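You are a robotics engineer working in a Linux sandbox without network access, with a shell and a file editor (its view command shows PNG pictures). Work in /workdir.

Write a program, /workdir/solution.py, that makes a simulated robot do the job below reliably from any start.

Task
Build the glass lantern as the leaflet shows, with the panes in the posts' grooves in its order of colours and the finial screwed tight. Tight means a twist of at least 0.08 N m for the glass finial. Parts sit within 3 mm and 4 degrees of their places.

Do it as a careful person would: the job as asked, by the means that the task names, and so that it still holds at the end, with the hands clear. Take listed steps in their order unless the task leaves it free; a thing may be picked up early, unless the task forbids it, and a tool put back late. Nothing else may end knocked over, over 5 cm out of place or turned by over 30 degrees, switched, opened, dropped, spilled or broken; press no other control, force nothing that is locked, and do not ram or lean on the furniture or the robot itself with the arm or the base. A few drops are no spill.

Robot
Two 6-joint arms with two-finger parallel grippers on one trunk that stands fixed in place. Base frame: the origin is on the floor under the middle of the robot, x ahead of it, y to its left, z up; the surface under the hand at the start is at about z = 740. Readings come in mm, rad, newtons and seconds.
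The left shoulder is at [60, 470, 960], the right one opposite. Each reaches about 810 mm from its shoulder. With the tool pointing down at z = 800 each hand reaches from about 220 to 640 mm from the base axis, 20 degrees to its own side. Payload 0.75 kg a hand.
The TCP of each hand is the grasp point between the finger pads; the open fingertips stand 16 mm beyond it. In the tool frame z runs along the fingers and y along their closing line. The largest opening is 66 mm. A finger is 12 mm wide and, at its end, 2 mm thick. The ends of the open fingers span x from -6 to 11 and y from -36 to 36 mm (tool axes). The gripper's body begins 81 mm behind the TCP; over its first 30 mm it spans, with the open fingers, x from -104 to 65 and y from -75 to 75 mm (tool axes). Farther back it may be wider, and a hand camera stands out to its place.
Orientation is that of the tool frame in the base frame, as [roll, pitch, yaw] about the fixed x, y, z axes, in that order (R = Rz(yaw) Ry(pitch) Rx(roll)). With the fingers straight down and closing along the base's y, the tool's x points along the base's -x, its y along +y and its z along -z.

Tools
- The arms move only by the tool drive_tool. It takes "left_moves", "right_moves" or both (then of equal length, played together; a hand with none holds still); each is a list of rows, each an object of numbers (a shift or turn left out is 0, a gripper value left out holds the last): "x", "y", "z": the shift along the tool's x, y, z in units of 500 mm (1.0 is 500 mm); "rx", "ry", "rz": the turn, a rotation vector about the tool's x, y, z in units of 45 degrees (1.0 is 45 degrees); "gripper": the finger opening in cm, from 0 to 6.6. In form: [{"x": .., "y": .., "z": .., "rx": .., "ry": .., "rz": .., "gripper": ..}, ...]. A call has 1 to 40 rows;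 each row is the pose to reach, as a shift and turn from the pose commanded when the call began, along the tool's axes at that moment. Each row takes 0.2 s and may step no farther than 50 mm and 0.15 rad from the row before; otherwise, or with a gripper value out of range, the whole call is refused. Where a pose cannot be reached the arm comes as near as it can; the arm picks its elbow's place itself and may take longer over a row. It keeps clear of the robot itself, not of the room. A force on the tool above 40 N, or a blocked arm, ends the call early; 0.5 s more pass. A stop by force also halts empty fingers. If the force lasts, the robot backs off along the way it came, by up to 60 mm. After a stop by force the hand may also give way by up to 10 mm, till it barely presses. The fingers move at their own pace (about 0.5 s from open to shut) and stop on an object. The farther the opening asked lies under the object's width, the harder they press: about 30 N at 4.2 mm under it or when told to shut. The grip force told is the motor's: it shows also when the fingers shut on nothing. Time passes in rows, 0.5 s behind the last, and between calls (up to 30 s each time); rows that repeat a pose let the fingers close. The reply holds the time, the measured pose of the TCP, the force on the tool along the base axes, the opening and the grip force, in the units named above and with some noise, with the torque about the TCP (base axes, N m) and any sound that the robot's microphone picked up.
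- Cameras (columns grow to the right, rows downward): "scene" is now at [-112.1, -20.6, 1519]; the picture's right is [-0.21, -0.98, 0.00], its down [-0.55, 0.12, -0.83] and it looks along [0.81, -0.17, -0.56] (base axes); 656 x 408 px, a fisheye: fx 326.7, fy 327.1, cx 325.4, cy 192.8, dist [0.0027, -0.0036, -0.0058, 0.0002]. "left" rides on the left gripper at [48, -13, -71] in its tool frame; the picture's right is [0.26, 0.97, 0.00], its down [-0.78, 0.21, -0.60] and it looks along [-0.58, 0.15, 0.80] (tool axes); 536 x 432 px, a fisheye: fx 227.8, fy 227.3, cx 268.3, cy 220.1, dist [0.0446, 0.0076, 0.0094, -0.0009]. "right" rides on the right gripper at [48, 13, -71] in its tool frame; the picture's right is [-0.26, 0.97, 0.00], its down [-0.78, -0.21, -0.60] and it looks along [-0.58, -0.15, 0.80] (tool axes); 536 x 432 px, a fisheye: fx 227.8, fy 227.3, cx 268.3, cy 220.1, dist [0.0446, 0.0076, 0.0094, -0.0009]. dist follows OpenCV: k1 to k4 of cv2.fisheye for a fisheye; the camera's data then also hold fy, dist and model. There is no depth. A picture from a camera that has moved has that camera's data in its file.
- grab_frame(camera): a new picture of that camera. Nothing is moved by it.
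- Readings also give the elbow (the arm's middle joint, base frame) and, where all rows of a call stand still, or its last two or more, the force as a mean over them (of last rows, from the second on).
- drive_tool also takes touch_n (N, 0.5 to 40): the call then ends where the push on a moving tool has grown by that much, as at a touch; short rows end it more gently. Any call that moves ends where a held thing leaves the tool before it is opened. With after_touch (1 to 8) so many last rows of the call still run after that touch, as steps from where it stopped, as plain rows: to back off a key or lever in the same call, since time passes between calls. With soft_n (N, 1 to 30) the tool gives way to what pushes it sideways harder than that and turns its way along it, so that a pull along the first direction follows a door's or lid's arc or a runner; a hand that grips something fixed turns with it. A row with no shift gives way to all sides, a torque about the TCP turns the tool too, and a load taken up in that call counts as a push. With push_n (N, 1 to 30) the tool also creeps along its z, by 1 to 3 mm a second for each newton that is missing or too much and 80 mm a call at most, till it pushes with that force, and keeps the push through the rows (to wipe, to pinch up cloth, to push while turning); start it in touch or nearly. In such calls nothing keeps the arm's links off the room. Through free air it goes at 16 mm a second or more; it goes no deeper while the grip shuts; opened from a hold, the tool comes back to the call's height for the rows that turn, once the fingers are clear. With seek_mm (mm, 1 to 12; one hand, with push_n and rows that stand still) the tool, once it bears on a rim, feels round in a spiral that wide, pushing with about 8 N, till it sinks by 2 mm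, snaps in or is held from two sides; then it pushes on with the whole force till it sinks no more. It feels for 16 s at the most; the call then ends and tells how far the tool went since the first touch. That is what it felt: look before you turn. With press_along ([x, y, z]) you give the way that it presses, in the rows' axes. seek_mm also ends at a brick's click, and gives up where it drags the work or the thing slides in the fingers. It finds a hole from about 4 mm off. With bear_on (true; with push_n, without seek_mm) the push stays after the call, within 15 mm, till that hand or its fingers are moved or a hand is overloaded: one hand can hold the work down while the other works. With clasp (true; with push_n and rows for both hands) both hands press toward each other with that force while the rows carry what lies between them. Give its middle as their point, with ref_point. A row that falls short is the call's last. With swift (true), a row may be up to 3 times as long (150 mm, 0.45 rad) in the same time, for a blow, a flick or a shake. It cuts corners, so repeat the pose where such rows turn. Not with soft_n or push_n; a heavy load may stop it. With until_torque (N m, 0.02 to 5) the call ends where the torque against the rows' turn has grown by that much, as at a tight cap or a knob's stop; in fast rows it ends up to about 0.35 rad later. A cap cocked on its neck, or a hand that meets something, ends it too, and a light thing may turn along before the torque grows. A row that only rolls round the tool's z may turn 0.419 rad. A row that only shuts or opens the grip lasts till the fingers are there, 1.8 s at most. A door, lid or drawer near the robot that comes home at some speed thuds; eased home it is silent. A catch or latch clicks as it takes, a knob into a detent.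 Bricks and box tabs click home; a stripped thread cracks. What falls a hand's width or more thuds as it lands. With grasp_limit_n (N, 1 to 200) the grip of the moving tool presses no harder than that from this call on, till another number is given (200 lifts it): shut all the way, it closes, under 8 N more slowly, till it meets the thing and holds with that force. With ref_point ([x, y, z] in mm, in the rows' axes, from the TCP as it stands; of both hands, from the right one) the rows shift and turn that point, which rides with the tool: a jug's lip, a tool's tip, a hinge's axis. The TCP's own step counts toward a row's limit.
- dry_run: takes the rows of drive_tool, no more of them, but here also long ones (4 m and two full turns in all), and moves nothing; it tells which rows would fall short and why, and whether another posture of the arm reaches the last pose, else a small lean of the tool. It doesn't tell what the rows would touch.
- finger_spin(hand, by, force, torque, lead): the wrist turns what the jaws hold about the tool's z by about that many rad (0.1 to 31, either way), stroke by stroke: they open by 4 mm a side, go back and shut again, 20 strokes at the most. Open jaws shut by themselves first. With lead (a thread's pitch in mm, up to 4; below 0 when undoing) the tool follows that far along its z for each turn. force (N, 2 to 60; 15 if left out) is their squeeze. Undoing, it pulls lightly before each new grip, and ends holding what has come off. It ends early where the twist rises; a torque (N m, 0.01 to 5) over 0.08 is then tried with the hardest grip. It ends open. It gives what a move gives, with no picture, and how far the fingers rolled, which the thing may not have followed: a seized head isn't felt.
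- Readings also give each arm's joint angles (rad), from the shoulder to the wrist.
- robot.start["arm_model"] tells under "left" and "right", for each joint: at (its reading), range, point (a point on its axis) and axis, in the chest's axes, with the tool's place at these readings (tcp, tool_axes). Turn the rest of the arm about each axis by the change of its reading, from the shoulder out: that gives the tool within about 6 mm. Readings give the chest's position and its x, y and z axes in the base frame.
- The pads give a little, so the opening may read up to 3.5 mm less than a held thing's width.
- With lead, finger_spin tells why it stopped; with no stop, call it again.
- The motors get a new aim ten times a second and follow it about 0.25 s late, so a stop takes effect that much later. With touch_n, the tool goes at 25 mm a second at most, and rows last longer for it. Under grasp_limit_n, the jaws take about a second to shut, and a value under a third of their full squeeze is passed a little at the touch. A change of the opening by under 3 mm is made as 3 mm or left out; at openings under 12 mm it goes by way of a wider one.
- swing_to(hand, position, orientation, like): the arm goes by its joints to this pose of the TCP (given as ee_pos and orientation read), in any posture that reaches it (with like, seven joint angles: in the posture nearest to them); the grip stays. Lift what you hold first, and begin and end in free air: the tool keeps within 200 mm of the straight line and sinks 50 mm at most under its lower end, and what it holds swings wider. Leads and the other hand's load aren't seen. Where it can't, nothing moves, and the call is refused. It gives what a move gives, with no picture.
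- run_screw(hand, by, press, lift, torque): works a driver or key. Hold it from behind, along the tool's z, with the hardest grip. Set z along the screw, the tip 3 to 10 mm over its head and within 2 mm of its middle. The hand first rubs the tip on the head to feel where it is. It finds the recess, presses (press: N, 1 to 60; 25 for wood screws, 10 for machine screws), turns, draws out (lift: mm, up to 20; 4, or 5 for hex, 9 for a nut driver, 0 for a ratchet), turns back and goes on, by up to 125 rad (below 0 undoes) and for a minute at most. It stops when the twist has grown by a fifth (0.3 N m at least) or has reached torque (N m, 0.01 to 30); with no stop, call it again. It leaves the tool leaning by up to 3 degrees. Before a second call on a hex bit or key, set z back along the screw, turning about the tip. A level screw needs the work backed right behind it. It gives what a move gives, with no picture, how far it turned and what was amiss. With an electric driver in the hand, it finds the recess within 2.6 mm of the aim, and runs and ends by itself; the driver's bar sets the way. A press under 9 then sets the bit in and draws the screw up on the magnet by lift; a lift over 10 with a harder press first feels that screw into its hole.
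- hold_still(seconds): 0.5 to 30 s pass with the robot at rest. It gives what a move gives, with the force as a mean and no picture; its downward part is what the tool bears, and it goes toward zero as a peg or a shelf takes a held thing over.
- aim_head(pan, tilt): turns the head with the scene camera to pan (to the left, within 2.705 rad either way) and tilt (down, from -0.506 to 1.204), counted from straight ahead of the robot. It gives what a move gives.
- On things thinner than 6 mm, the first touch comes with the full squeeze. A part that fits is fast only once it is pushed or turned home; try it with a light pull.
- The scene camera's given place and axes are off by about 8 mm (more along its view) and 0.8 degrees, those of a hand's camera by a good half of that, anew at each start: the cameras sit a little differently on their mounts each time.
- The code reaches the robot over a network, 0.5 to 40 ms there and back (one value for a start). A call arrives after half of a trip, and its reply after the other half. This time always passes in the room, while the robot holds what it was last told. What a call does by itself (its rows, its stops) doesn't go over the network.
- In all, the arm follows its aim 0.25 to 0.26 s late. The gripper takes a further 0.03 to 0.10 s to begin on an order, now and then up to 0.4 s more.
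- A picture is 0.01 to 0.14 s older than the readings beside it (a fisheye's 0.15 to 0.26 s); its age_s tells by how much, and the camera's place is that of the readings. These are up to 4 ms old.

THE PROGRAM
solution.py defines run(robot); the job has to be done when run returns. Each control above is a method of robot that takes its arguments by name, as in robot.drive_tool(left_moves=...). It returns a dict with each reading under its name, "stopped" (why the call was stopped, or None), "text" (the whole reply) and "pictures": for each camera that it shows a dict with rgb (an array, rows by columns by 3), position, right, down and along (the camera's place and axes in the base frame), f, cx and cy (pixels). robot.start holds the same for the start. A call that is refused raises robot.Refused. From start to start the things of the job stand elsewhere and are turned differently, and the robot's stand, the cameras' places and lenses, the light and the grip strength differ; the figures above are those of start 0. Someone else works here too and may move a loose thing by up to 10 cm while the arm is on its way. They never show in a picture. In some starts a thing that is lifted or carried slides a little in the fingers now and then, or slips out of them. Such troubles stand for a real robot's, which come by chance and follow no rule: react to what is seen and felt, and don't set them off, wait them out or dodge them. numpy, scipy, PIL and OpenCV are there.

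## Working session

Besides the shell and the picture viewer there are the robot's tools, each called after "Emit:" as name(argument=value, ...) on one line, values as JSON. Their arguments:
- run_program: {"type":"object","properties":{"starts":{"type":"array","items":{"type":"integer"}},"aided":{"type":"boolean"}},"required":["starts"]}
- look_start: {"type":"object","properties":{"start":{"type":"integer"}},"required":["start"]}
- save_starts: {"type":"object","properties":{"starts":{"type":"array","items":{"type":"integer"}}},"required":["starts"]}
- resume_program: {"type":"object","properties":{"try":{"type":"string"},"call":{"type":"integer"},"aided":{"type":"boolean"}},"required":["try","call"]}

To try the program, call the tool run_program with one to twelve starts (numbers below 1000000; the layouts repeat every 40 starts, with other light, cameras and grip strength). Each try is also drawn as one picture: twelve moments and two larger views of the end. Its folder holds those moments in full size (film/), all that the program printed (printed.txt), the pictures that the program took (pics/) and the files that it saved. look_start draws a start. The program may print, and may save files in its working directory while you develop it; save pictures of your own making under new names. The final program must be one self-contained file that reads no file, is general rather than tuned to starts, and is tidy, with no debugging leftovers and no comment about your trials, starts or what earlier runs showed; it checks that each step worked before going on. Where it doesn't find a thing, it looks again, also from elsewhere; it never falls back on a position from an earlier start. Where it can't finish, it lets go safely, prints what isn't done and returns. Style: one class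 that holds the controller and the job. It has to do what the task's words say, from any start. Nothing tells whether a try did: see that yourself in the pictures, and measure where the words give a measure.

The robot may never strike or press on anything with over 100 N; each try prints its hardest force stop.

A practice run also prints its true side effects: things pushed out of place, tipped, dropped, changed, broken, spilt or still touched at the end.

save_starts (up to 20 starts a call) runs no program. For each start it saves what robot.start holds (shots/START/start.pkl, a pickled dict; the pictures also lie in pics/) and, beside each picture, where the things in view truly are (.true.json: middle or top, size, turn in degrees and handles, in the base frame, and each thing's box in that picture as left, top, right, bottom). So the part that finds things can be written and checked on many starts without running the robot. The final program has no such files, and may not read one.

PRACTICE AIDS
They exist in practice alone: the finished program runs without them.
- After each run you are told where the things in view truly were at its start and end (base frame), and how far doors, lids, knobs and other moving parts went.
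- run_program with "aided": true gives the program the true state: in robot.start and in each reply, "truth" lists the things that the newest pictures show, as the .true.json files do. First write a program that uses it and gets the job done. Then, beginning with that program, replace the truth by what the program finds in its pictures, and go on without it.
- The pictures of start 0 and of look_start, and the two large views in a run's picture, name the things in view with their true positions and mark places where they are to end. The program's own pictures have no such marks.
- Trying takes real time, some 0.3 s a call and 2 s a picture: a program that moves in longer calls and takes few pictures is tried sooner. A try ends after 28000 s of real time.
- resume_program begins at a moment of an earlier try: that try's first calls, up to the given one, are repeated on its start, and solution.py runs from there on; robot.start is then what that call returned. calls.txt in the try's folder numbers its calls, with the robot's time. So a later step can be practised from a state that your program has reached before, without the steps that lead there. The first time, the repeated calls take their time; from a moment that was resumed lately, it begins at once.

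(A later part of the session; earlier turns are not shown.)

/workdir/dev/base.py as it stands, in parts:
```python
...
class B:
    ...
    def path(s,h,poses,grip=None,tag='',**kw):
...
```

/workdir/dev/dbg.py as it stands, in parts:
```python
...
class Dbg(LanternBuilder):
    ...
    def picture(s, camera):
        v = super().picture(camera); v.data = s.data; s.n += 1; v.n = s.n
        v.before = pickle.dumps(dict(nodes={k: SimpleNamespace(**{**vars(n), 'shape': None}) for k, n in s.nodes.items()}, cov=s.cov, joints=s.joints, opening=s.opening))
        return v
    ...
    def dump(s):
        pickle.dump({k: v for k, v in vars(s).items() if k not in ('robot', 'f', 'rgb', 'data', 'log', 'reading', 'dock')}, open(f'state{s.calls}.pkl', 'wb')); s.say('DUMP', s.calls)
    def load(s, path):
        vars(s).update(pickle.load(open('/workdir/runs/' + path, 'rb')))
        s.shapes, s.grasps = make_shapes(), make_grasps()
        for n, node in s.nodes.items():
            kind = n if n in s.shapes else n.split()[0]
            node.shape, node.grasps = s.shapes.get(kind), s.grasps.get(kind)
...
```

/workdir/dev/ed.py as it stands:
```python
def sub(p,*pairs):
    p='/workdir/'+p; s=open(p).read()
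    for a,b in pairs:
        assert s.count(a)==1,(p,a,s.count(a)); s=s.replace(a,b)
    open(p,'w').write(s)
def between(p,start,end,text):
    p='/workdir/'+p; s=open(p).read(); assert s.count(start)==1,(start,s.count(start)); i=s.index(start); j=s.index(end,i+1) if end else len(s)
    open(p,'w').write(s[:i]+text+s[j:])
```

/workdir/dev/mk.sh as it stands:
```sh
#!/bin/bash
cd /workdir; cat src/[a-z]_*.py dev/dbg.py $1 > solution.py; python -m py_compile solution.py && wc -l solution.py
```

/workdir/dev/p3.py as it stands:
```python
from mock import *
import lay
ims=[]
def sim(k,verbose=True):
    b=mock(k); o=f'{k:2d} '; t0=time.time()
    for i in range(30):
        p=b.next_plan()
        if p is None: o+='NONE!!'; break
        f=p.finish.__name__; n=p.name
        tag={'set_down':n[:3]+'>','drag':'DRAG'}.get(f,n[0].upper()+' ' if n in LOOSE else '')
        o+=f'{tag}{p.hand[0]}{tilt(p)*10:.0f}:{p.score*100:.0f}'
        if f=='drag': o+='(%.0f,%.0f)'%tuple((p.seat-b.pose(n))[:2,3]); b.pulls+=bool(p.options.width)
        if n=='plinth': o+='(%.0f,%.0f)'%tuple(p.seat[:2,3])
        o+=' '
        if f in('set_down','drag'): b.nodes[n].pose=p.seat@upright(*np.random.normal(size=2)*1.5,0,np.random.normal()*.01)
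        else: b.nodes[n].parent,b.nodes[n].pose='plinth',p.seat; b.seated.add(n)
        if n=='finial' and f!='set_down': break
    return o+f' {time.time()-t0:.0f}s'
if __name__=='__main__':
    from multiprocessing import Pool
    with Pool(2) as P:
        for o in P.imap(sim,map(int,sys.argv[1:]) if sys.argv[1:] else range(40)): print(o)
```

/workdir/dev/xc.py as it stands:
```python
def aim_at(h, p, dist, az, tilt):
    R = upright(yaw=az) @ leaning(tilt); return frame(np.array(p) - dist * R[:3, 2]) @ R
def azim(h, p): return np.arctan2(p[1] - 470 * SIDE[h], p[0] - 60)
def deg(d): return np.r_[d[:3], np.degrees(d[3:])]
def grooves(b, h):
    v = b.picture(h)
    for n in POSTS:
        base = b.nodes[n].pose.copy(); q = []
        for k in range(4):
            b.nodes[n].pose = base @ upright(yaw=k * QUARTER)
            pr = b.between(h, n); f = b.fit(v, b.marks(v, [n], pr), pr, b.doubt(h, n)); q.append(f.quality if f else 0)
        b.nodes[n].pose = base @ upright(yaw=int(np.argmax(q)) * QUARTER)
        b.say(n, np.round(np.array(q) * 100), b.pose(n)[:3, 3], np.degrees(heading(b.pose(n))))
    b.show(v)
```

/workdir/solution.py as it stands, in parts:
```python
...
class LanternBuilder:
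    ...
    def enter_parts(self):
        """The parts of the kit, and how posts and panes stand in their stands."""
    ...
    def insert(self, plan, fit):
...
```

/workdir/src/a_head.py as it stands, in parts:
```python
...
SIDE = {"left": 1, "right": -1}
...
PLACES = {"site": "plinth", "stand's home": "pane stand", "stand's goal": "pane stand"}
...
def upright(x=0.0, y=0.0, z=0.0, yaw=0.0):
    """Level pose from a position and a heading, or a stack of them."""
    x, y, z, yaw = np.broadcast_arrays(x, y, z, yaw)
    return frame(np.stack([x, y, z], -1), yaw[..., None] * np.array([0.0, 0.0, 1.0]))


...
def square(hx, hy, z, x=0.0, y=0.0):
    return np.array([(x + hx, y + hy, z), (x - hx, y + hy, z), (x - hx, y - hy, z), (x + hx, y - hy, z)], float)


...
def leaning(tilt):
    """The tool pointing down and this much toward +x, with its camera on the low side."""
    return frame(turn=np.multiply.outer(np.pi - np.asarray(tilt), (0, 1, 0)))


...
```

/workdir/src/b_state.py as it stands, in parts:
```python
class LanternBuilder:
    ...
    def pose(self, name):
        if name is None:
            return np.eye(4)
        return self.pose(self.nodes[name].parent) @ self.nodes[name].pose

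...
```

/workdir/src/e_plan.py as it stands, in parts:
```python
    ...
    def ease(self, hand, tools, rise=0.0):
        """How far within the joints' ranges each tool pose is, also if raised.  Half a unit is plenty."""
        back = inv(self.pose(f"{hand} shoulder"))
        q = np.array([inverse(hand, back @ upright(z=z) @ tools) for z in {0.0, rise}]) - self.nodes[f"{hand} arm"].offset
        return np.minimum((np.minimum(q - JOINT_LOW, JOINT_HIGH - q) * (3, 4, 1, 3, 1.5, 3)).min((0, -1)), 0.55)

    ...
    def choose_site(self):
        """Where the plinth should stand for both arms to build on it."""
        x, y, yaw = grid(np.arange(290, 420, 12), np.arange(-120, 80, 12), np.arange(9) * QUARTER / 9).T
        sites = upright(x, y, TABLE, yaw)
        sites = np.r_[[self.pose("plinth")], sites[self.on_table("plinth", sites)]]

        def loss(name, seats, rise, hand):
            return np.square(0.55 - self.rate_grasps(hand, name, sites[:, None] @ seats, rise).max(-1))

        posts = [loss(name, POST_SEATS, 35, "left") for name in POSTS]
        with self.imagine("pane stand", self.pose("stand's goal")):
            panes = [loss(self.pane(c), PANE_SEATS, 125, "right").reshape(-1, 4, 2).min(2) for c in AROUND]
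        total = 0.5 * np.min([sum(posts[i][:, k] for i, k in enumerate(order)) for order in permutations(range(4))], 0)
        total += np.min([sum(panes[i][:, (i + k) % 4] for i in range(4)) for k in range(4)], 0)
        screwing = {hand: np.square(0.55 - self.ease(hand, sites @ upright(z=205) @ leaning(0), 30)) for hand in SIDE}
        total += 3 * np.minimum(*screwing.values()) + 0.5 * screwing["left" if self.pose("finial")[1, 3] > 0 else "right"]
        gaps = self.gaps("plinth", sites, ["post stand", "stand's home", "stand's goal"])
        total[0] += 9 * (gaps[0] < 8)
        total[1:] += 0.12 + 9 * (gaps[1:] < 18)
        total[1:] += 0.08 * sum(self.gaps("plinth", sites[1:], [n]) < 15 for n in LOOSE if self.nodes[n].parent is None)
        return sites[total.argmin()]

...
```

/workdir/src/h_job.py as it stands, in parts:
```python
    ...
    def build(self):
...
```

```bash
cd /workdir/dev; python - <<'E'
from ed import *
sub('src/e_plan.py',
('''        screwing = {hand: np.square(0.55 - self.ease(hand, sites @ upright(z=205) @ leaning(0), 30)) for hand in SIDE}
        total += 3 * np.minimum(*screwing.values()) + 0.5 * screwing["left" if self.pose("finial")[1, 3] > 0 else "right"]
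        gaps = self.gaps("plinth", sites, ["post stand", "stand's home", "stand's goal"])
        total[0] += 9 * (gaps[0] < 8)
        total[1:] += 0.12 + 9 * (gaps[1:] < 18)
''','''        total += 3 * np.min([np.square(0.55 - self.ease(hand, sites @ upright(z=205) @ leaning(0), 30)) for hand in SIDE], 0)
        gaps = self.gaps("plinth", sites, ["post stand", "stand's home", "stand's goal"])
        total += 0.002 * np.maximum(50 - gaps, 0)
        total[0] += 9 * (gaps[0] < 8)
        total[1:] += 0.06 + 9 * (gaps[1:] < 18)
'''))
E
cat > p3s.sh <<'E'
#!/bin/bash
cd /workdir/dev; python p3.py $@ > ../tmp/p3.txt; grep -E "NONE|:-?[0-9]([ (])|:-|:[12][0-9][ (]" ../tmp/p3.txt | sed -E 's/ [lr][0-9]:[45][0-9]//g'
E
chmod +x p3s.sh; ./p3s.sh; grep -o "pli>[^ ]*" ../tmp/p3.txt | sed 's/.*(//' | sort | uniq -c | tr '\n' ' '
```

```text
 2 tea>r2:55 pli>l2:55(314,-36) DRAGr5:51(-108,-89) T fin>r7:3 DRAGr5:54(105,88) R F  7s
 5 pli>l3:53(314,-24) T fin>r6:29 R F  6s
 6 roo>l2:55 fin>l2:51 pli>l5:48(326,24) T r6:26 R F  7s
 9 fin>r3:50 pli>l2:55(314,-48) DRAGr5:51(-31,-15) tea>r6:16 T DRAGr3:37(31,18) R F  9s
11 tea>l2:55 pli>l3:53(314,-24) DRAGr5:51(-61,-34) T DRAGr3:29(61,33) R l7:25 F  7s
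12 pli>l3:53(326,12) T r6:35 fin>r6:1 R F l0:30  5s
14 fin>r0:55 pli>l2:55(314,-36) tea>r7:11 T R F  7s
16 pli>l2:55(314,-24) DRAGr5:51(-35,-5) T r7:23 fin>l8:-32 DRAGr3:50(37,7) R F l0:12  10s
18 fin>r0:55 pli>l3:53(314,-36) DRAGr5:51(-97,-40) T DRAGr3:49(95,38) roo>l8:6 R F  7s
19 fin>r0:55 pli>l2:55(314,-24) T l9:24 l8:37 R F  6s
22 pli>l2:55(326,24) T r6:27 fin>r8:-25 R F  5s
23 pli>r2:55(314,-24) tea>r8:15 T R F  6s
25 tea>l2:55 pli>r3:53(326,-36) T l3:36 fin>r8:-27 R F  6s
26 tea>r2:55 pli>r2:55(314,-24) DRAGr5:51(-32,-15) T fin>r7:13 DRAGr3:44(33,17) R F  8s
28 pli>l6:40(314,-36) T r6:24 fin>l6:15 R F r0:32  5s
29 tea>r2:55 pli>l2:55(314,-48) DRAGr5:51(-55,-43) T r6:36 fin>r8:-16 R F  8s
34 pli>l2:55(326,24) fin>l5:34 T l6:37 r6:22 R F  5s
36 fin>l3:50 pli>l2:55(326,24) T r6:27 R F  6s
37 tea>l2:55 pli>r7:28(326,24) T r6:25 fin>r8:-28 R F l0:32  6s
38 pli>l2:55(314,-24) T R F l0:11  6s
39 tea>r2:55 pli>r2:55(314,-24) DRAGr5:51(-62,-32) T l6:21 l9:5 fin>r8:-25 DRAGr8:37(65,33) R F  8s
     12 314,-24)       9 314,-36)       3 314,-48)       1 314,-60)       1 326,-24)       2 326,-36)       2 326,-48)       1 326,-60)       1 326,12)       5 326,24)       1 338,-36)       1 338,-48)       1 338,48) 
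```

```bash
cd /workdir/dev; python - <<'E'
from ed import *
sub('src/e_plan.py',
('''        total += 3 * np.min([np.square(0.55 - self.ease(hand, sites @ upright(z=205) @ leaning(0), 30)) for hand in SIDE], 0)
''','''        screwing = {hand: np.square(0.55 - self.ease(hand, sites @ upright(z=205) @ leaning(0), 30)) for hand in SIDE}
        total += 3 * np.minimum(*screwing.values()) + 0.4 * screwing["left" if self.pose("finial")[1, 3] > 0 else "right"]
'''))
E
./p3s.sh; grep -o "pli>[^ ]*" ../tmp/p3.txt | sed 's/.*(//' | sort | uniq -c | tr '\n' ' '
cat > x12.py <<'E'
def job(b):
    step=b.step
    def logged():
        b.dump(); step()
    b.step=logged
    b.build()
E
cd ..; dev/mk.sh "dev/xc.py dev/x12.py"
```

```text
 0 fin>l0:55 pli>l5:48(326,24) T r6:25 R F  6s
 2 tea>r2:55 pli>l2:55(314,-36) DRAGr5:51(-108,-89) T fin>r7:3 DRAGr5:54(108,88) R F  7s
 5 pli>l3:53(314,-24) T fin>r6:29 R F  6s
 6 roo>l2:55 fin>l2:51 pli>l5:48(326,24) T r6:26 R F  7s
11 tea>r2:55 fin>r0:55 pli>l3:53(338,-48) DRAGr5:51(-61,-34) T DRAGr3:28(64,37) R l7:25 F  9s
12 pli>l3:53(326,12) T r6:36 fin>r6:1 R F l0:32  4s
13 pli>l2:55(314,-24) T l3:28 R F  4s
14 fin>r0:55 pli>l2:55(314,-36) tea>r7:11 T R F  7s
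16 pli>l2:55(326,24) DRAGr5:51(-35,-5) tea>r5:20 T r6:26 fin>l8:-32 DRAGr3:51(34,5) R F  9s
18 fin>r0:55 pli>l3:53(314,-36) DRAGr5:51(-97,-40) T DRAGr3:49(97,38) roo>l8:6 R F  7s
19 fin>r0:55 pli>l2:55(314,-36) T l9:24 l7:29 R F  5s
23 pli>r2:55(314,-24) tea>r8:15 T l6:37 R F  5s
25 tea>l2:55 pli>r3:53(314,-12) T r6:39 fin>l7:16 R F  6s
26 tea>r2:55 pli>r2:55(314,-24) DRAGr5:51(-32,-15) T fin>r7:13 DRAGr3:45(30,15) R F  8s
28 pli>l6:40(326,24) T r6:22 R F  4s
29 tea>r2:55 pli>l2:55(314,-12) DRAGr5:51(-55,-43) T r6:35 fin>r8:-16 R F  8s
36 fin>l3:50 pli>l2:55(326,24) T r6:26 R F  5s
37 tea>l2:55 pli>r7:28(326,-12) T R F r0:28  5s
38 pli>l2:55(326,24) T r6:25 R F  4s
39 tea>r2:55 pli>r2:55(314,-24) DRAGr5:51(-62,-32) T l6:23 l9:5 fin>r8:-24 DRAGr8:37(63,31) R F  9s
      2 314,-12)      10 314,-24)       8 314,-36)       2 314,-48)       1 314,-60)       3 326,-12)       1 326,-24)       2 326,-48)       1 326,12)       6 326,24)       1 338,-36)       2 338,-48)       1 338,48) 1690 solution.py
```

```bash
cd /workdir; df -h . | tail -1; du -sh runs; ls -la runs/022_start53 | head -12; du -sh runs/019_start53; ls runs/019_start53 | wc -l; ls runs/019_start53/pics | head -5
```

```text
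/dev/vda        252G  4.0G   78G   5% /
2.1G	runs
total 65976
drwxr-xr-x  4 agent agent    4096 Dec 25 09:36 .
drwxr-xr-x 52 agent agent    4096 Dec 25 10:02 ..
-rw-r--r--  1 agent agent    8842 Jan  1  1970 calls.txt
-rw-r--r--  1 agent agent   16857 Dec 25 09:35 dbg.txt
drwxr-xr-x  2 agent agent    4096 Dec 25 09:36 film
-rw-r--r--  1 agent agent 1088635 Jan  1  1970 film.png
-rw-r--r--  1 agent agent   19223 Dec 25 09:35 log.pkl
drwxr-xr-x  2 agent agent    4096 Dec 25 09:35 pics
-rw-r--r--  1 agent agent       0 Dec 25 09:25 printed.txt
-rw-r--r--  1 agent agent   74069 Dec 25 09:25 solution.py
-rw-r--r--  1 agent agent  333667 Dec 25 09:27 state272.pkl
133M	runs/019_start53
117
000_left.json
000_left.png
000_right.json
000_right.png
000_scene.json
```

Emit:
run_program(starts=[204,209,213,230,218,200,221,235], aided=true)

```text
start 204: the program ran to its end; ended at 27 s after 13 calls; force stops 0; side effects: none; picture: runs/025_start204/film.png
truly, at the start (base frame, mm): lantern plinth middle [535.0, 28.0, 755.0], turned 29.0 degrees; grooved corner post middle [577.0, 352.0, 812.0], turned -111.0 degrees; grooved corner post middle [557.0, 300.0, 812.0], turned -111.0 degrees; grooved corner post middle [538.0, 249.0, 812.0], turned -21.0 degrees; grooved corner post middle [519.0, 197.0, 812.0], turned 159.0 degrees; teal lantern pane middle [478.0, -141.0, 802.0], turned -84.0 degrees; yellow lantern pane middle [399.0, -150.0, 802.0], turned -84.0 degrees; red lantern pane middle [487.0, -253.0, 802.0], turned -84.0 degrees; blue lantern pane middle [411.0, -261.0, 802.0], turned -84.0 degrees; battery tea light middle [304.0, -167.0, 759.0], turned 22.0 degrees; lantern roof middle [371.0, 258.0, 765.0], turned 36.0 degrees;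 glass finial middle [358.0, -37.0, 754.0], turned 97.0 degrees; pane stand middle [443.0, -201.0, 753.0], turned -84.0 degrees; post stand middle [548.0, 275.0, 751.0], turned -111.0 degrees
truly, at the end (base frame, mm): lantern plinth middle [535.0, 28.0, 755.0], turned 29.0 degrees; grooved corner post middle [577.0, 352.0, 812.0], turned -111.0 degrees; grooved corner post middle [557.0, 300.0, 812.0], turned -111.0 degrees; grooved corner post middle [538.0, 249.0, 812.0], turned -21.0 degrees; grooved corner post middle [519.0, 197.0, 812.0], turned 159.0 degrees; teal lantern pane middle [478.0, -141.0, 802.0], turned -84.0 degrees; yellow lantern pane middle [399.0, -150.0, 802.0], turned -84.0 degrees; red lantern pane middle [487.0, -253.0, 802.0], turned -84.0 degrees; blue lantern pane middle [411.0, -261.0, 802.0], turned -84.0 degrees; battery tea light middle [304.0, -167.0, 759.0], turned 22.0 degrees; lantern roof middle [371.0, 258.0, 765.0], turned 36.0 degrees; glass finial middle [358.0, -37.0, 754.0], turned 97.0 degrees; post stand middle [548.0, 275.0, 751.0], turned -111.0 degrees; lantern leaflet middle [770.0, 19.0, 873.0], turned -85.0 degrees; pane stand middle [443.0, -201.0, 753.0], turned -84.0 degrees
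^^^^^^^^^^^^^^^^^^^^^^^^^^^^^^^^^^^^^^^^^^^^^^^^^^^^^^^^^^
AttributeError: Can't get local object 'job.<locals>.logged'

start 209: the program ran to its end; ended at 25 s after 13 calls; force stops 0; side effects: none; picture: runs/025_start209/film.png
truly, at the start (base frame, mm): lantern plinth middle [406.0, 11.0, 755.0], turned -91.0 degrees; grooved corner post middle [552.0, 277.0, 812.0], turned -83.0 degrees; grooved corner post middle [559.0, 223.0, 812.0], turned -83.0 degrees; grooved corner post middle [566.0, 168.0, 812.0], turned 7.0 degrees; grooved corner post middle [573.0, 114.0, 812.0], turned -173.0 degrees; teal lantern pane middle [573.0, -180.0, 802.0], turned -89.0 degrees; yellow lantern pane middle [493.0, -182.0, 802.0], turned -89.0 degrees; red lantern pane middle [571.0, -292.0, 802.0], turned -89.0 degrees; blue lantern pane middle [495.0, -293.0, 802.0], turned -89.0 degrees; lantern roof middle [373.0, 181.0, 765.0], turned -84.0 degrees; glass finial middle [432.0, -236.0, 754.0], turned -3.0 degrees
truly, at the end (base frame, mm): lantern plinth middle [406.0, 11.0, 755.0], turned -91.0 degrees; grooved corner post middle [552.0, 277.0, 812.0], turned -83.0 degrees; grooved corner post middle [559.0, 223.0, 812.0], turned -83.0 degrees; grooved corner post middle [566.0, 168.0, 812.0], turned 7.0 degrees; grooved corner post middle [573.0, 114.0, 812.0], turned -173.0 degrees; teal lantern pane middle [573.0, -180.0, 802.0], turned -89.0 degrees; yellow lantern pane middle [493.0, -182.0, 802.0], turned -89.0 degrees; red lantern pane middle [571.0, -292.0, 802.0], turned -89.0 degrees; blue lantern pane middle [495.0, -293.0, 802.0], turned -89.0 degrees; lantern roof middle [373.0, 181.0, 765.0], turned -84.0 degrees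; glass finial middle [432.0, -236.0, 754.0], turned -3.0 degrees; post stand middle [562.0, 195.0, 751.0], turned -83.0 degrees; lantern leaflet middle [782.0, 70.0, 873.0], turned -92.0 degrees; pane stand middle [532.0, -237.0, 753.0], turned -89.0 degrees
^^^^^^^^^^^^^^^^^^^^^^^^^^^^^^^^^^^^^^^^^^^^^^^^^^^^^^^^^^
AttributeError: Can't get local object 'job.<locals>.logged'

start 213: the program ran to its end; ended at 28 s after 13 calls; force stops 0; side effects: none; picture: runs/025_start213/film.png
truly, at the start (base frame, mm): lantern plinth middle [372.0, 15.0, 755.0], turned 58.0 degrees; grooved corner post middle [526.0, 270.0, 812.0], turned -70.0 degrees; grooved corner post middle [545.0, 218.0, 812.0], turned -70.0 degrees; grooved corner post middle [565.0, 167.0, 812.0], turned 20.0 degrees; grooved corner post middle [584.0, 115.0, 812.0], turned -160.0 degrees; teal lantern pane middle [582.0, -164.0, 802.0], turned -95.0 degrees; yellow lantern pane middle [503.0, -157.0, 802.0], turned -95.0 degrees; red lantern pane middle [569.0, -275.0, 802.0], turned -95.0 degrees; blue lantern pane middle [493.0, -268.0, 802.0], turned -95.0 degrees; battery tea light middle [401.0, -248.0, 759.0], turned -136.0 degrees; lantern roof middle [379.0, 294.0, 765.0], turned 45.0 degrees; glass finial middle [326.0, -267.0, 754.0], turned 73.0 degrees; pane stand middle [536.0, -216.0, 753.0], turned -95.0 degrees; lantern leaflet middle [776.0, -110.0, 873.0], turned -99.0 degrees; post stand middle [555.0, 193.0, 751.0], turned -70.0 degrees
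truly, at the end (base frame, mm): lantern plinth middle [372.0, 15.0, 755.0], turned 58.0 degrees; grooved corner post middle [526.0, 270.0, 812.0], turned -70.0 degrees; grooved corner post middle [545.0, 218.0, 812.0], turned -70.0 degrees; grooved corner post middle [565.0, 167.0, 812.0], turned 20.0 degrees; grooved corner post middle [584.0, 115.0, 812.0], turned -160.0 degrees; teal lantern pane middle [582.0, -164.0, 802.0], turned -95.0 degrees; yellow lantern pane middle [503.0, -157.0, 802.0], turned -95.0 degrees; red lantern pane middle [569.0, -275.0, 802.0], turned -95.0 degrees; blue lantern pane middle [493.0, -268.0, 802.0], turned -95.0 degrees; battery tea light middle [401.0, -248.0, 759.0], turned -136.0 degrees; lantern roof middle [379.0, 294.0, 765.0], turned 45.0 degrees; glass finial middle [326.0, -267.0, 754.0], turned 73.0 degrees; post stand middle [555.0, 193.0, 751.0], turned -70.0 degrees; lantern leaflet middle [776.0, -110.0, 873.0], turned -99.0 degrees; pane stand middle [536.0, -216.0, 753.0], turned -95.0 degrees
^^^^^^^^^^^^^^^^^^^^^^^^^^^^^^^^^^^^^^^^^^^^^^^^^^^^^^^^^^
AttributeError: Can't get local object 'job.<locals>.logged'

start 230: the program ran to its end; ended at 27 s after 13 calls; force stops 0; side effects: none; picture: runs/025_start230/film.png
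truly, at the start (base frame, mm): lantern plinth middle [400.0, 74.0, 755.0], turned 3.0 degrees; grooved corner post middle [595.0, 374.0, 812.0], turned -85.0 degrees; grooved corner post middle [599.0, 319.0, 812.0], turned -85.0 degrees; grooved corner post middle [604.0, 264.0, 812.0], turned 5.0 degrees; grooved corner post middle [608.0, 209.0, 812.0], turned -175.0 degrees; teal lantern pane middle [492.0, -112.0, 802.0], turned -62.0 degrees; yellow lantern pane middle [421.0, -150.0, 802.0], turned -62.0 degrees; red lantern pane middle [542.0, -212.0, 802.0], turned -62.0 degrees; blue lantern pane middle [475.0, -248.0, 802.0], turned -62.0 degrees; battery tea light middle [557.0, 74.0, 759.0], turned -12.0 degrees; lantern roof middle [454.0, 265.0, 765.0], turned -57.0 degrees; glass finial middle [333.0, -200.0, 754.0], turned 55.0 degrees; pane stand middle [482.0, -181.0, 753.0], turned -62.0 degrees
truly, at the end (base frame, mm): lantern plinth middle [400.0, 74.0, 755.0], turned 3.0 degrees; grooved corner post middle [595.0, 374.0, 812.0], turned -85.0 degrees; grooved corner post middle [599.0, 319.0, 812.0], turned -85.0 degrees; grooved corner post middle [604.0, 264.0, 812.0], turned 5.0 degrees; grooved corner post middle [608.0, 209.0, 812.0], turned -175.0 degrees; teal lantern pane middle [492.0, -112.0, 802.0], turned -62.0 degrees; yellow lantern pane middle [421.0, -150.0, 802.0], turned -62.0 degrees; red lantern pane middle [542.0, -212.0, 802.0], turned -62.0 degrees; blue lantern pane middle [475.0, -248.0, 802.0], turned -62.0 degrees; battery tea light middle [557.0, 74.0, 759.0], turned -12.0 degrees; lantern roof middle [454.0, 265.0, 765.0], turned -57.0 degrees; glass finial middle [333.0, -200.0, 754.0], turned 55.0 degrees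; post stand middle [601.0, 291.0, 751.0], turned -85.0 degrees; lantern leaflet middle [782.0, 91.0, 873.0], turned -89.0 degrees
^^^^^^^^^^^^^^^^^^^^^^^^^^^^^^^^^^^^^^^^^^^^^^^^^^^^^^^^^^
AttributeError: Can't get local object 'job.<locals>.logged'

start 218: the program ran to its end; ended at 27 s after 13 calls; force stops 0; side effects: none; picture: runs/025_start218/film.png
truly, at the start (base frame, mm): lantern plinth middle [484.0, 50.0, 755.0], turned -92.0 degrees; grooved corner post middle [529.0, 334.0, 812.0], turned -109.0 degrees; grooved corner post middle [511.0, 282.0, 812.0], turned -109.0 degrees; grooved corner post middle [493.0, 229.0, 812.0], turned -19.0 degrees; grooved corner post middle [476.0, 177.0, 812.0], turned 161.0 degrees; teal lantern pane middle [685.0, -182.0, 802.0], turned -96.0 degrees; yellow lantern pane middle [605.0, -173.0, 802.0], turned -96.0 degrees; red lantern pane middle [669.0, -293.0, 802.0], turned -96.0 degrees; blue lantern pane middle [593.0, -285.0, 802.0], turned -96.0 degrees; battery tea light middle [434.0, -290.0, 759.0], turned 55.0 degrees; lantern roof middle [638.0, 48.0, 765.0], turned 82.0 degrees; glass finial middle [379.0, -29.0, 754.0], turned -109.0 degrees; post stand middle [502.0, 256.0, 751.0], turned -109.0 degrees
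truly, at the end (base frame, mm): lantern plinth middle [484.0, 50.0, 755.0], turned -92.0 degrees; grooved corner post middle [529.0, 334.0, 812.0], turned -109.0 degrees; grooved corner post middle [511.0, 282.0, 812.0], turned -109.0 degrees; grooved corner post middle [493.0, 229.0, 812.0], turned -19.0 degrees; grooved corner post middle [476.0, 177.0, 812.0], turned 161.0 degrees; teal lantern pane middle [685.0, -182.0, 802.0], turned -96.0 degrees; yellow lantern pane middle [605.0, -173.0, 802.0], turned -96.0 degrees; red lantern pane middle [669.0, -293.0, 802.0], turned -96.0 degrees; blue lantern pane middle [593.0, -285.0, 802.0], turned -96.0 degrees; battery tea light middle [434.0, -290.0, 759.0], turned 55.0 degrees; lantern roof middle [638.0, 48.0, 765.0], turned 82.0 degrees; glass finial middle [379.0, -29.0, 754.0], turned -109.0 degrees; post stand middle [502.0, 256.0, 751.0], turned -109.0 degrees; lantern leaflet middle [852.0, 46.0, 873.0], turned -87.0 degrees
^^^^^^^^^^^^^^^^^^^^^^^^^^^^^^^^^^^^^^^^^^^^^^^^^^^^^^^^^^
AttributeError: Can't get local object 'job.<locals>.logged'

start 200: the program ran to its end; ended at 27 s after 13 calls; force stops 0; side effects: none; picture: runs/025_start200/film.png
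truly, at the start (base frame, mm): lantern plinth middle [474.0, 9.0, 755.0], turned 16.0 degrees; grooved corner post middle [498.0, 343.0, 812.0], turned -86.0 degrees; grooved corner post middle [501.0, 288.0, 812.0], turned -86.0 degrees; grooved corner post middle [505.0, 233.0, 812.0], turned 4.0 degrees; grooved corner post middle [509.0, 178.0, 812.0], turned -176.0 degrees; teal lantern pane middle [567.0, -211.0, 802.0], turned -121.0 degrees; yellow lantern pane middle [498.0, -170.0, 802.0], turned -121.0 degrees; red lantern pane middle [506.0, -305.0, 802.0], turned -121.0 degrees; blue lantern pane middle [441.0, -266.0, 802.0], turned -121.0 degrees; battery tea light middle [330.0, -101.0, 759.0], turned 74.0 degrees; lantern roof middle [355.0, 293.0, 765.0], turned 135.0 degrees; glass finial middle [294.0, 60.0, 754.0], turned -148.0 degrees; pane stand middle [502.0, -237.0, 753.0], turned -121.0 degrees; post stand middle [503.0, 261.0, 751.0], turned -86.0 degrees
truly, at the end (base frame, mm): lantern plinth middle [474.0, 9.0, 755.0], turned 16.0 degrees; grooved corner post middle [498.0, 343.0, 812.0], turned -86.0 degrees; grooved corner post middle [501.0, 288.0, 812.0], turned -86.0 degrees; grooved corner post middle [505.0, 233.0, 812.0], turned 4.0 degrees; grooved corner post middle [509.0, 178.0, 812.0], turned -176.0 degrees; teal lantern pane middle [567.0, -211.0, 802.0], turned -121.0 degrees; yellow lantern pane middle [498.0, -170.0, 802.0], turned -121.0 degrees; red lantern pane middle [506.0, -305.0, 802.0], turned -121.0 degrees; blue lantern pane middle [441.0, -266.0, 802.0], turned -121.0 degrees; battery tea light middle [330.0, -101.0, 759.0], turned 74.0 degrees; lantern roof middle [355.0, 293.0, 765.0], turned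 135.0 degrees; glass finial middle [294.0, 60.0, 754.0], turned -148.0 degrees; post stand middle [503.0, 261.0, 751.0], turned -86.0 degrees; lantern leaflet middle [777.0, -23.0, 873.0], turned -91.0 degrees; pane stand middle [502.0, -237.0, 753.0], turned -121.0 degrees
^^^^^^^^^^^^^^^^^^^^^^^^^^^^^^^^^^^^^^^^^^^^^^^^^^^^^^^^^^
AttributeError: Can't get local object 'job.<locals>.logged'

start 221: the program ran to its end; ended at 27 s after 13 calls; force stops 0; side effects: none; picture: runs/025_start221/film.png
truly, at the start (base frame, mm): lantern plinth middle [464.0, 67.0, 755.0], turned -3.0 degrees; grooved corner post middle [589.0, 344.0, 812.0], turned -91.0 degrees; grooved corner post middle [588.0, 289.0, 812.0], turned -91.0 degrees; grooved corner post middle [588.0, 234.0, 812.0], turned -1.0 degrees; grooved corner post middle [587.0, 179.0, 812.0], turned 179.0 degrees; teal lantern pane middle [594.0, -146.0, 802.0], turned -106.0 degrees; yellow lantern pane middle [517.0, -124.0, 802.0], turned -106.0 degrees; red lantern pane middle [559.0, -253.0, 802.0], turned -106.0 degrees; blue lantern pane middle [486.0, -231.0, 802.0], turned -106.0 degrees; battery tea light middle [285.0, -48.0, 759.0], turned 108.0 degrees; lantern roof middle [395.0, 287.0, 765.0], turned -1.0 degrees; glass finial middle [367.0, -202.0, 754.0], turned -168.0 degrees; pane stand middle [538.0, -188.0, 753.0], turned -106.0 degrees
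truly, at the end (base frame, mm): lantern plinth middle [464.0, 67.0, 755.0], turned -3.0 degrees; grooved corner post middle [589.0, 344.0, 812.0], turned -91.0 degrees; grooved corner post middle [588.0, 289.0, 812.0], turned -91.0 degrees; grooved corner post middle [588.0, 234.0, 812.0], turned -1.0 degrees; grooved corner post middle [587.0, 179.0, 812.0], turned 179.0 degrees; teal lantern pane middle [594.0, -146.0, 802.0], turned -106.0 degrees; yellow lantern pane middle [517.0, -124.0, 802.0], turned -106.0 degrees; red lantern pane middle [559.0, -253.0, 802.0], turned -106.0 degrees; blue lantern pane middle [486.0, -231.0, 802.0], turned -106.0 degrees; battery tea light middle [285.0, -48.0, 759.0], turned 108.0 degrees; lantern roof middle [395.0, 287.0, 765.0], turned -1.0 degrees; glass finial middle [367.0, -202.0, 754.0], turned -168.0 degrees; post stand middle [588.0, 262.0, 751.0], turned -91.0 degrees; lantern leaflet middle [782.0, 54.0, 873.0], turned -101.0 degrees
^^^^^^^^^^^^^^^^^^^^^^^^^^^^^^^^^^^^^^^^^^^^^^^^^^^^^^^^^^
AttributeError: Can't get local object 'job.<locals>.logged'

start 235: the program ran to its end; ended at 28 s after 13 calls; force stops 0; side effects: none; picture: runs/025_start235/film.png
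truly, at the start (base frame, mm): lantern plinth middle [373.0, 154.0, 755.0], turned 4.0 degrees; grooved corner post middle [553.0, 315.0, 812.0], turned -95.0 degrees; grooved corner post middle [548.0, 260.0, 812.0], turned -95.0 degrees; grooved corner post middle [543.0, 206.0, 812.0], turned -5.0 degrees; grooved corner post middle [539.0, 151.0, 812.0], turned 175.0 degrees; teal lantern pane middle [586.0, -42.0, 802.0], turned -89.0 degrees; yellow lantern pane middle [506.0, -43.0, 802.0], turned -89.0 degrees; red lantern pane middle [584.0, -154.0, 802.0], turned -89.0 degrees; blue lantern pane middle [507.0, -155.0, 802.0], turned -89.0 degrees; battery tea light middle [300.0, -168.0, 759.0], turned -155.0 degrees; lantern roof middle [339.0, 336.0, 765.0], turned -123.0 degrees; glass finial middle [436.0, -53.0, 754.0], turned -50.0 degrees; post stand middle [546.0, 233.0, 751.0], turned -95.0 degrees
truly, at the end (base frame, mm): lantern plinth middle [373.0, 154.0, 755.0], turned 4.0 degrees; grooved corner post middle [553.0, 315.0, 812.0], turned -95.0 degrees; grooved corner post middle [548.0, 260.0, 812.0], turned -95.0 degrees; grooved corner post middle [543.0, 206.0, 812.0], turned -5.0 degrees; grooved corner post middle [539.0, 151.0, 812.0], turned 175.0 degrees; teal lantern pane middle [586.0, -42.0, 802.0], turned -89.0 degrees; yellow lantern pane middle [506.0, -43.0, 802.0], turned -89.0 degrees; red lantern pane middle [584.0, -154.0, 802.0], turned -89.0 degrees; blue lantern pane middle [507.0, -155.0, 802.0], turned -89.0 degrees; battery tea light middle [300.0, -168.0, 759.0], turned -155.0 degrees; lantern roof middle [339.0, 336.0, 765.0], turned -123.0 degrees; glass finial middle [436.0, -53.0, 754.0], turned -50.0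 degrees; post stand middle [546.0, 233.0, 751.0], turned -95.0 degrees; lantern leaflet middle [794.0, 57.0, 873.0], turned -77.0 degrees; pane stand middle [545.0, -98.0, 753.0], turned -89.0 degrees
^^^^^^^^^^^^^^^^^^^^^^^^^^^^^^^^^^^^^^^^^^^^^^^^^^^^^^^^^^
AttributeError: Can't get local object 'job.<locals>.logged'
```

```bash
cd /workdir/dev; python - <<'E'
from ed import *
sub('dev/dbg.py',
('''('robot', 'f', 'rgb', 'data', 'log', 'reading', 'dock')}''','''('robot', 'f', 'rgb', 'data', 'log', 'reading', 'dock', 'last_view', 'shapes', 'grasps')}'''),
('''    def load(s, path):''','''    def step(s):
        if not s.held: s.dump()
        super().step()
    def load(s, path):'''),
('''kind = n if n in s.shapes else n.split()[0]''','''kind = PLACES.get(n) or (n if n in s.shapes else n.split()[0])'''),
('''        pickle.dump({k: v for''','''        pickle.dump({k: {a: SimpleNamespace(**{**vars(n), 'shape': None, 'grasps': None}) for a, n in v.items()} if k == 'nodes' else v for'''),
('''k, v in vars(s).items() if k not in''','''k, v in vars(s).items() if k not in'''),
("{**vars(n), 'shape': None}) for k, n in s.nodes.items()}, cov","{**vars(n), 'shape': None, 'grasps': None}) for k, n in s.nodes.items()}, cov"))
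E
grep -n "def dump" -A2 dbg.py; cat > x12.py <<'E'
def job(b): b.build()
E
cd ..; dev/mk.sh "dev/xc.py dev/x12.py"; mkdir -p tmp/t; cd tmp/t; python - <<'E'
import sys,pickle; sys.path.insert(0,'/workdir')
from solution import *
b=Dbg(SimpleNamespace(start=pickle.load(open('/workdir/shots/0/start.pkl','rb')),Refused=Exception)); b.enter_parts(); b.dump(); b.load('../tmp/t/state0.pkl'); print('ok')
E
cat /workdir/dev/rv.py; rm -rf /workdir/runs/025_*
```

```text
45:    def dump(s):
46-        pickle.dump({k: {a: SimpleNamespace(**{**vars(n), 'shape': None, 'grasps': None}) for a, n in v.items()} if k == 'nodes' else v for k, v in vars(s).items() if k not in ('robot', 'f', 'rgb', 'data', 'log', 'reading', 'dock', 'last_view', 'shapes', 'grasps')}, open(f'state{s.calls}.pkl', 'wb')); s.say('DUMP', s.calls)
47-    def step(s):
1688 solution.py
ok
# reload a recorded look offline
import sys,glob,json,pickle,time
src=''.join(open(f).read() for f in sorted(glob.glob('/workdir/src/[a-z]_*.py'))); exec(compile(src,'src','exec'))
np.set_printoptions(precision=2,suppress=True,linewidth=200)
ST=pickle.load(open('/workdir/shots/0/start.pkl','rb'))
def deg(d): return np.r_[d[:3],np.degrees(d[3:])]
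def load(run,i,after=False):
    d=pickle.load(open(f'/workdir/runs/{run}/v{i:03d}.pkl','rb')); s=pickle.loads(d['before'])
    b=LanternBuilder(SimpleNamespace(start=ST,grab_frame=lambda camera:{'pictures':{camera:d['data']}})); vars(b).update(s)
    for n,node in b.nodes.items():
        kind=n if n in b.shapes else n.split()[0]; node.shape,node.grasps=b.shapes.get(kind),b.grasps.get(kind)
        if after: node.pose=inv(d['poses'][node.parent])@d['poses'][n] if node.parent else d['poses'][n]
    b.log=[]; b.report=lambda v,n,m,ft,seen: b.log.append(f"{n} {len(m.points)} q{ft.quality:.2f} c{ft.colour:.2f} s{ft.surprise:.0f}{'' if seen else ' NO'}")
    b.note=lambda *a: b.log.append(' '.join(str(deg(x).round(1) if np.shape(x)==(6,) else round(x,2) if isinstance(x,float) else x) for x in a))
    b.d=d; return b,d['camera']
def draw(b,view,sc=2,crop=None,names=None,gamma=.7):
    im=cv2.resize((255*(b.d['data']['rgb'][:,:,::-1]/255.)**gamma).astype(np.uint8),None,fx=sc,fy=sc,interpolation=cv2.INTER_CUBIC)
    for n in b.parts() if names is None else names:
        P=b.between(view.camera,n); m=b.marks(view,[n],P)
        for u in (project(view,carry(P,m.points))+.5)*sc-.5: cv2.circle(im,(int(u[0]*16),int(u[1]*16)),12,(255,0,255),-1,cv2.LINE_AA,4)
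    if isinstance(crop,tuple):
        n,z,r=crop; c=project(view,carry(b.between(view.camera,n),np.array([[0,0,z]])))[0]; c=np.clip(c,r,np.array(view.open.shape[::-1])-r).astype(int); crop=[*(c-r),*(c+r)]
    if crop: im=np.ascontiguousarray(im[int(crop[1]*sc):int(crop[3]*sc),int(crop[0]*sc):int(crop[2]*sc)])
    return im
from montage import montage
def show(ims,cols): montage(ims,cols,'/workdir/tmp/m.png')
```

Emit:
run_program(starts=[204,209,213,200], aided=true)

```text
start 204: the program ran to its end; ended at 735 s after 427 calls; force stops 0; side effects: none; picture: runs/026_start204/film.png
truly, at the start (base frame, mm): lantern plinth middle [535.0, 28.0, 755.0], turned 29.0 degrees; grooved corner post middle [577.0, 352.0, 812.0], turned -111.0 degrees; grooved corner post middle [557.0, 300.0, 812.0], turned -111.0 degrees; grooved corner post middle [538.0, 249.0, 812.0], turned -21.0 degrees; grooved corner post middle [519.0, 197.0, 812.0], turned 159.0 degrees; teal lantern pane middle [478.0, -141.0, 802.0], turned -84.0 degrees; yellow lantern pane middle [399.0, -150.0, 802.0], turned -84.0 degrees; red lantern pane middle [487.0, -253.0, 802.0], turned -84.0 degrees; blue lantern pane middle [411.0, -261.0, 802.0], turned -84.0 degrees; battery tea light middle [304.0, -167.0, 759.0], turned 22.0 degrees; lantern roof middle [371.0, 258.0, 765.0], turned 36.0 degrees; glass finial middle [358.0, -37.0, 754.0], turned 97.0 degrees; pane stand middle [443.0, -201.0, 753.0], turned -84.0 degrees; post stand middle [548.0, 275.0, 751.0], turned -111.0 degrees
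truly, at the end (base frame, mm): lantern plinth middle [305.0, -18.0, 755.0], turned 28.0 degrees; grooved corner post middle [247.0, -1.0, 814.0], turned -63.0 degrees; grooved corner post middle [322.0, 40.0, 814.0], turned -153.0 degrees; grooved corner post middle [287.0, -77.0, 814.0], turned 27.0 degrees; grooved corner post middle [363.0, -36.0, 814.0], turned 117.0 degrees; teal lantern pane middle [324.0, -56.0, 820.0], turned -153.0 degrees; yellow lantern pane middle [343.0, 1.0, 820.0], turned -63.0 degrees; red lantern pane middle [284.0, 19.0, 820.0], turned -153.0 degrees; blue lantern pane middle [267.0, -39.0, 820.0], turned -62.0 degrees; lantern roof middle [305.0, -19.0, 896.0], turned 27.0 degrees; glass finial middle [305.0, -19.0, 929.0], turned -43.0 degrees; pane stand middle [442.0, -201.0, 753.0], turned -84.0 degrees
The lantern is built.

start 209: the program ran to its end; ended at 793 s after 416 calls; force stops 0; side effects: ln post3 is still touched; picture: runs/026_start209/film.png
truly, at the start (base frame, mm): lantern plinth middle [406.0, 11.0, 755.0], turned -91.0 degrees; grooved corner post middle [552.0, 277.0, 812.0], turned -83.0 degrees; grooved corner post middle [559.0, 223.0, 812.0], turned -83.0 degrees; grooved corner post middle [566.0, 168.0, 812.0], turned 7.0 degrees; grooved corner post middle [573.0, 114.0, 812.0], turned -173.0 degrees; teal lantern pane middle [573.0, -180.0, 802.0], turned -89.0 degrees; yellow lantern pane middle [493.0, -182.0, 802.0], turned -89.0 degrees; red lantern pane middle [571.0, -292.0, 802.0], turned -89.0 degrees; blue lantern pane middle [495.0, -293.0, 802.0], turned -89.0 degrees; lantern roof middle [373.0, 181.0, 765.0], turned -84.0 degrees; glass finial middle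 [432.0, -236.0, 754.0], turned -3.0 degrees
truly, at the end (base frame, mm): lantern plinth middle [340.0, -33.0, 755.0], turned -82.0 degrees; grooved corner post middle [552.0, 277.0, 812.0], turned -83.0 degrees; grooved corner post middle [558.0, 223.0, 812.0], turned -83.0 degrees; grooved corner post middle [565.0, 168.0, 812.0], turned 7.0 degrees; grooved corner post middle [260.0, 465.0, 1001.0], turned 131.0 degrees; teal lantern pane middle [532.0, -208.0, 802.0], turned -96.0 degrees; yellow lantern pane middle [452.0, -199.0, 802.0], turned -96.0 degrees; red lantern pane middle [520.0, -321.0, 802.0], turned -95.0 degrees; blue lantern pane middle [441.0, -311.0, 802.0], turned -96.0 degrees; battery tea light middle [339.0, -33.0, 783.0], turned -59.0 degrees; lantern roof middle [373.0, 181.0, 765.0], turned -84.0 degrees; glass finial middle [414.0, -237.0, 754.0], turned -14.0 degrees; pane stand middle [486.0, -260.0, 753.0], turned -96.0 degrees
Setback: the next part is out of reach
Setback: the next part is out of reach
Setback: the next part is out of reach
Setback: the post 3 does not go in
Setback: the post 3 does not go in
Setback: the post 3 does not go in
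Setback: the post 3 does not go in
Setback: the post 3 does not go in
Not done: post 0, post 1, post 2, post 3, pane 0, pane 1, pane 2, pane 3, roof, finial

start 213: the program ran to its end; ended at 721 s after 421 calls; force stops 0; side effects: none; picture: runs/026_start213/film.png
truly, at the start (base frame, mm): lantern plinth middle [372.0, 15.0, 755.0], turned 58.0 degrees; grooved corner post middle [526.0, 270.0, 812.0], turned -70.0 degrees; grooved corner post middle [545.0, 218.0, 812.0], turned -70.0 degrees; grooved corner post middle [565.0, 167.0, 812.0], turned 20.0 degrees; grooved corner post middle [584.0, 115.0, 812.0], turned -160.0 degrees; teal lantern pane middle [582.0, -164.0, 802.0], turned -95.0 degrees; yellow lantern pane middle [503.0, -157.0, 802.0], turned -95.0 degrees; red lantern pane middle [569.0, -275.0, 802.0], turned -95.0 degrees; blue lantern pane middle [493.0, -268.0, 802.0], turned -95.0 degrees; battery tea light middle [401.0, -248.0, 759.0], turned -136.0 degrees; lantern roof middle [379.0, 294.0, 765.0], turned 45.0 degrees; glass finial middle [326.0, -267.0, 754.0], turned 73.0 degrees; pane stand middle [536.0, -216.0, 753.0], turned -95.0 degrees; lantern leaflet middle [776.0, -110.0, 873.0], turned -99.0 degrees; post stand middle [555.0, 193.0, 751.0], turned -70.0 degrees
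truly, at the end (base frame, mm): lantern plinth middle [315.0, -26.0, 755.0], turned 100.0 degrees; grooved corner post middle [364.0, -60.0, 814.0], turned 98.0 degrees; grooved corner post middle [349.0, 24.0, 814.0], turned -171.0 degrees; grooved corner post middle [280.0, -75.0, 814.0], turned 9.0 degrees; grooved corner post middle [265.0, 9.0, 814.0], turned -82.0 degrees; teal lantern pane middle [308.0, 17.0, 820.0], turned -171.0 degrees; yellow lantern pane middle [272.0, -33.0, 820.0], turned -80.0 degrees; red lantern pane middle [321.0, -68.0, 820.0], turned -170.0 degrees; lantern roof middle [314.0, -25.0, 896.0], turned 99.0 degrees; glass finial middle [314.0, -25.0, 929.0], turned -68.0 degrees
The lantern is built.

start 200: the program ran to its end; ended at 844 s after 495 calls; force stops 0; side effects: none; picture: runs/026_start200/film.png
truly, at the start (base frame, mm): lantern plinth middle [474.0, 9.0, 755.0], turned 16.0 degrees; grooved corner post middle [498.0, 343.0, 812.0], turned -86.0 degrees; grooved corner post middle [501.0, 288.0, 812.0], turned -86.0 degrees; grooved corner post middle [505.0, 233.0, 812.0], turned 4.0 degrees; grooved corner post middle [509.0, 178.0, 812.0], turned -176.0 degrees; teal lantern pane middle [567.0, -211.0, 802.0], turned -121.0 degrees; yellow lantern pane middle [498.0, -170.0, 802.0], turned -121.0 degrees; red lantern pane middle [506.0, -305.0, 802.0], turned -121.0 degrees; blue lantern pane middle [441.0, -266.0, 802.0], turned -121.0 degrees; battery tea light middle [330.0, -101.0, 759.0], turned 74.0 degrees; lantern roof middle [355.0, 293.0, 765.0], turned 135.0 degrees; glass finial middle [294.0, 60.0, 754.0], turned -148.0 degrees; pane stand middle [502.0, -237.0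, 753.0], turned -121.0 degrees; post stand middle [503.0, 261.0, 751.0], turned -86.0 degrees
truly, at the end (base frame, mm): lantern plinth middle [322.0, 25.0, 755.0], turned -70.0 degrees; grooved corner post middle [267.0, 50.0, 814.0], turned -72.0 degrees; grooved corner post middle [296.0, -30.0, 814.0], turned 20.0 degrees; grooved corner post middle [347.0, 80.0, 815.0], turned -161.0 degrees; grooved corner post middle [376.0, -1.0, 815.0], turned 109.0 degrees; teal lantern pane middle [281.0, 10.0, 820.0], turned -71.0 degrees; yellow lantern pane middle [336.0, -16.0, 820.0], turned -160.0 degrees; blue lantern pane middle [307.0, 65.0, 820.0], turned 20.0 degrees; lantern roof middle [322.0, 25.0, 896.0], turned 109.0 degrees; glass finial middle [322.0, 25.0, 929.0], turned 101.0 degrees; post stand middle [501.0, 262.0, 751.0], turned -86.0 degrees; pane stand middle [502.0, -237.0, 753.0], turned -121.0 degrees
Setback: the pane 2 is not seen where it should be
The lantern is built.
```

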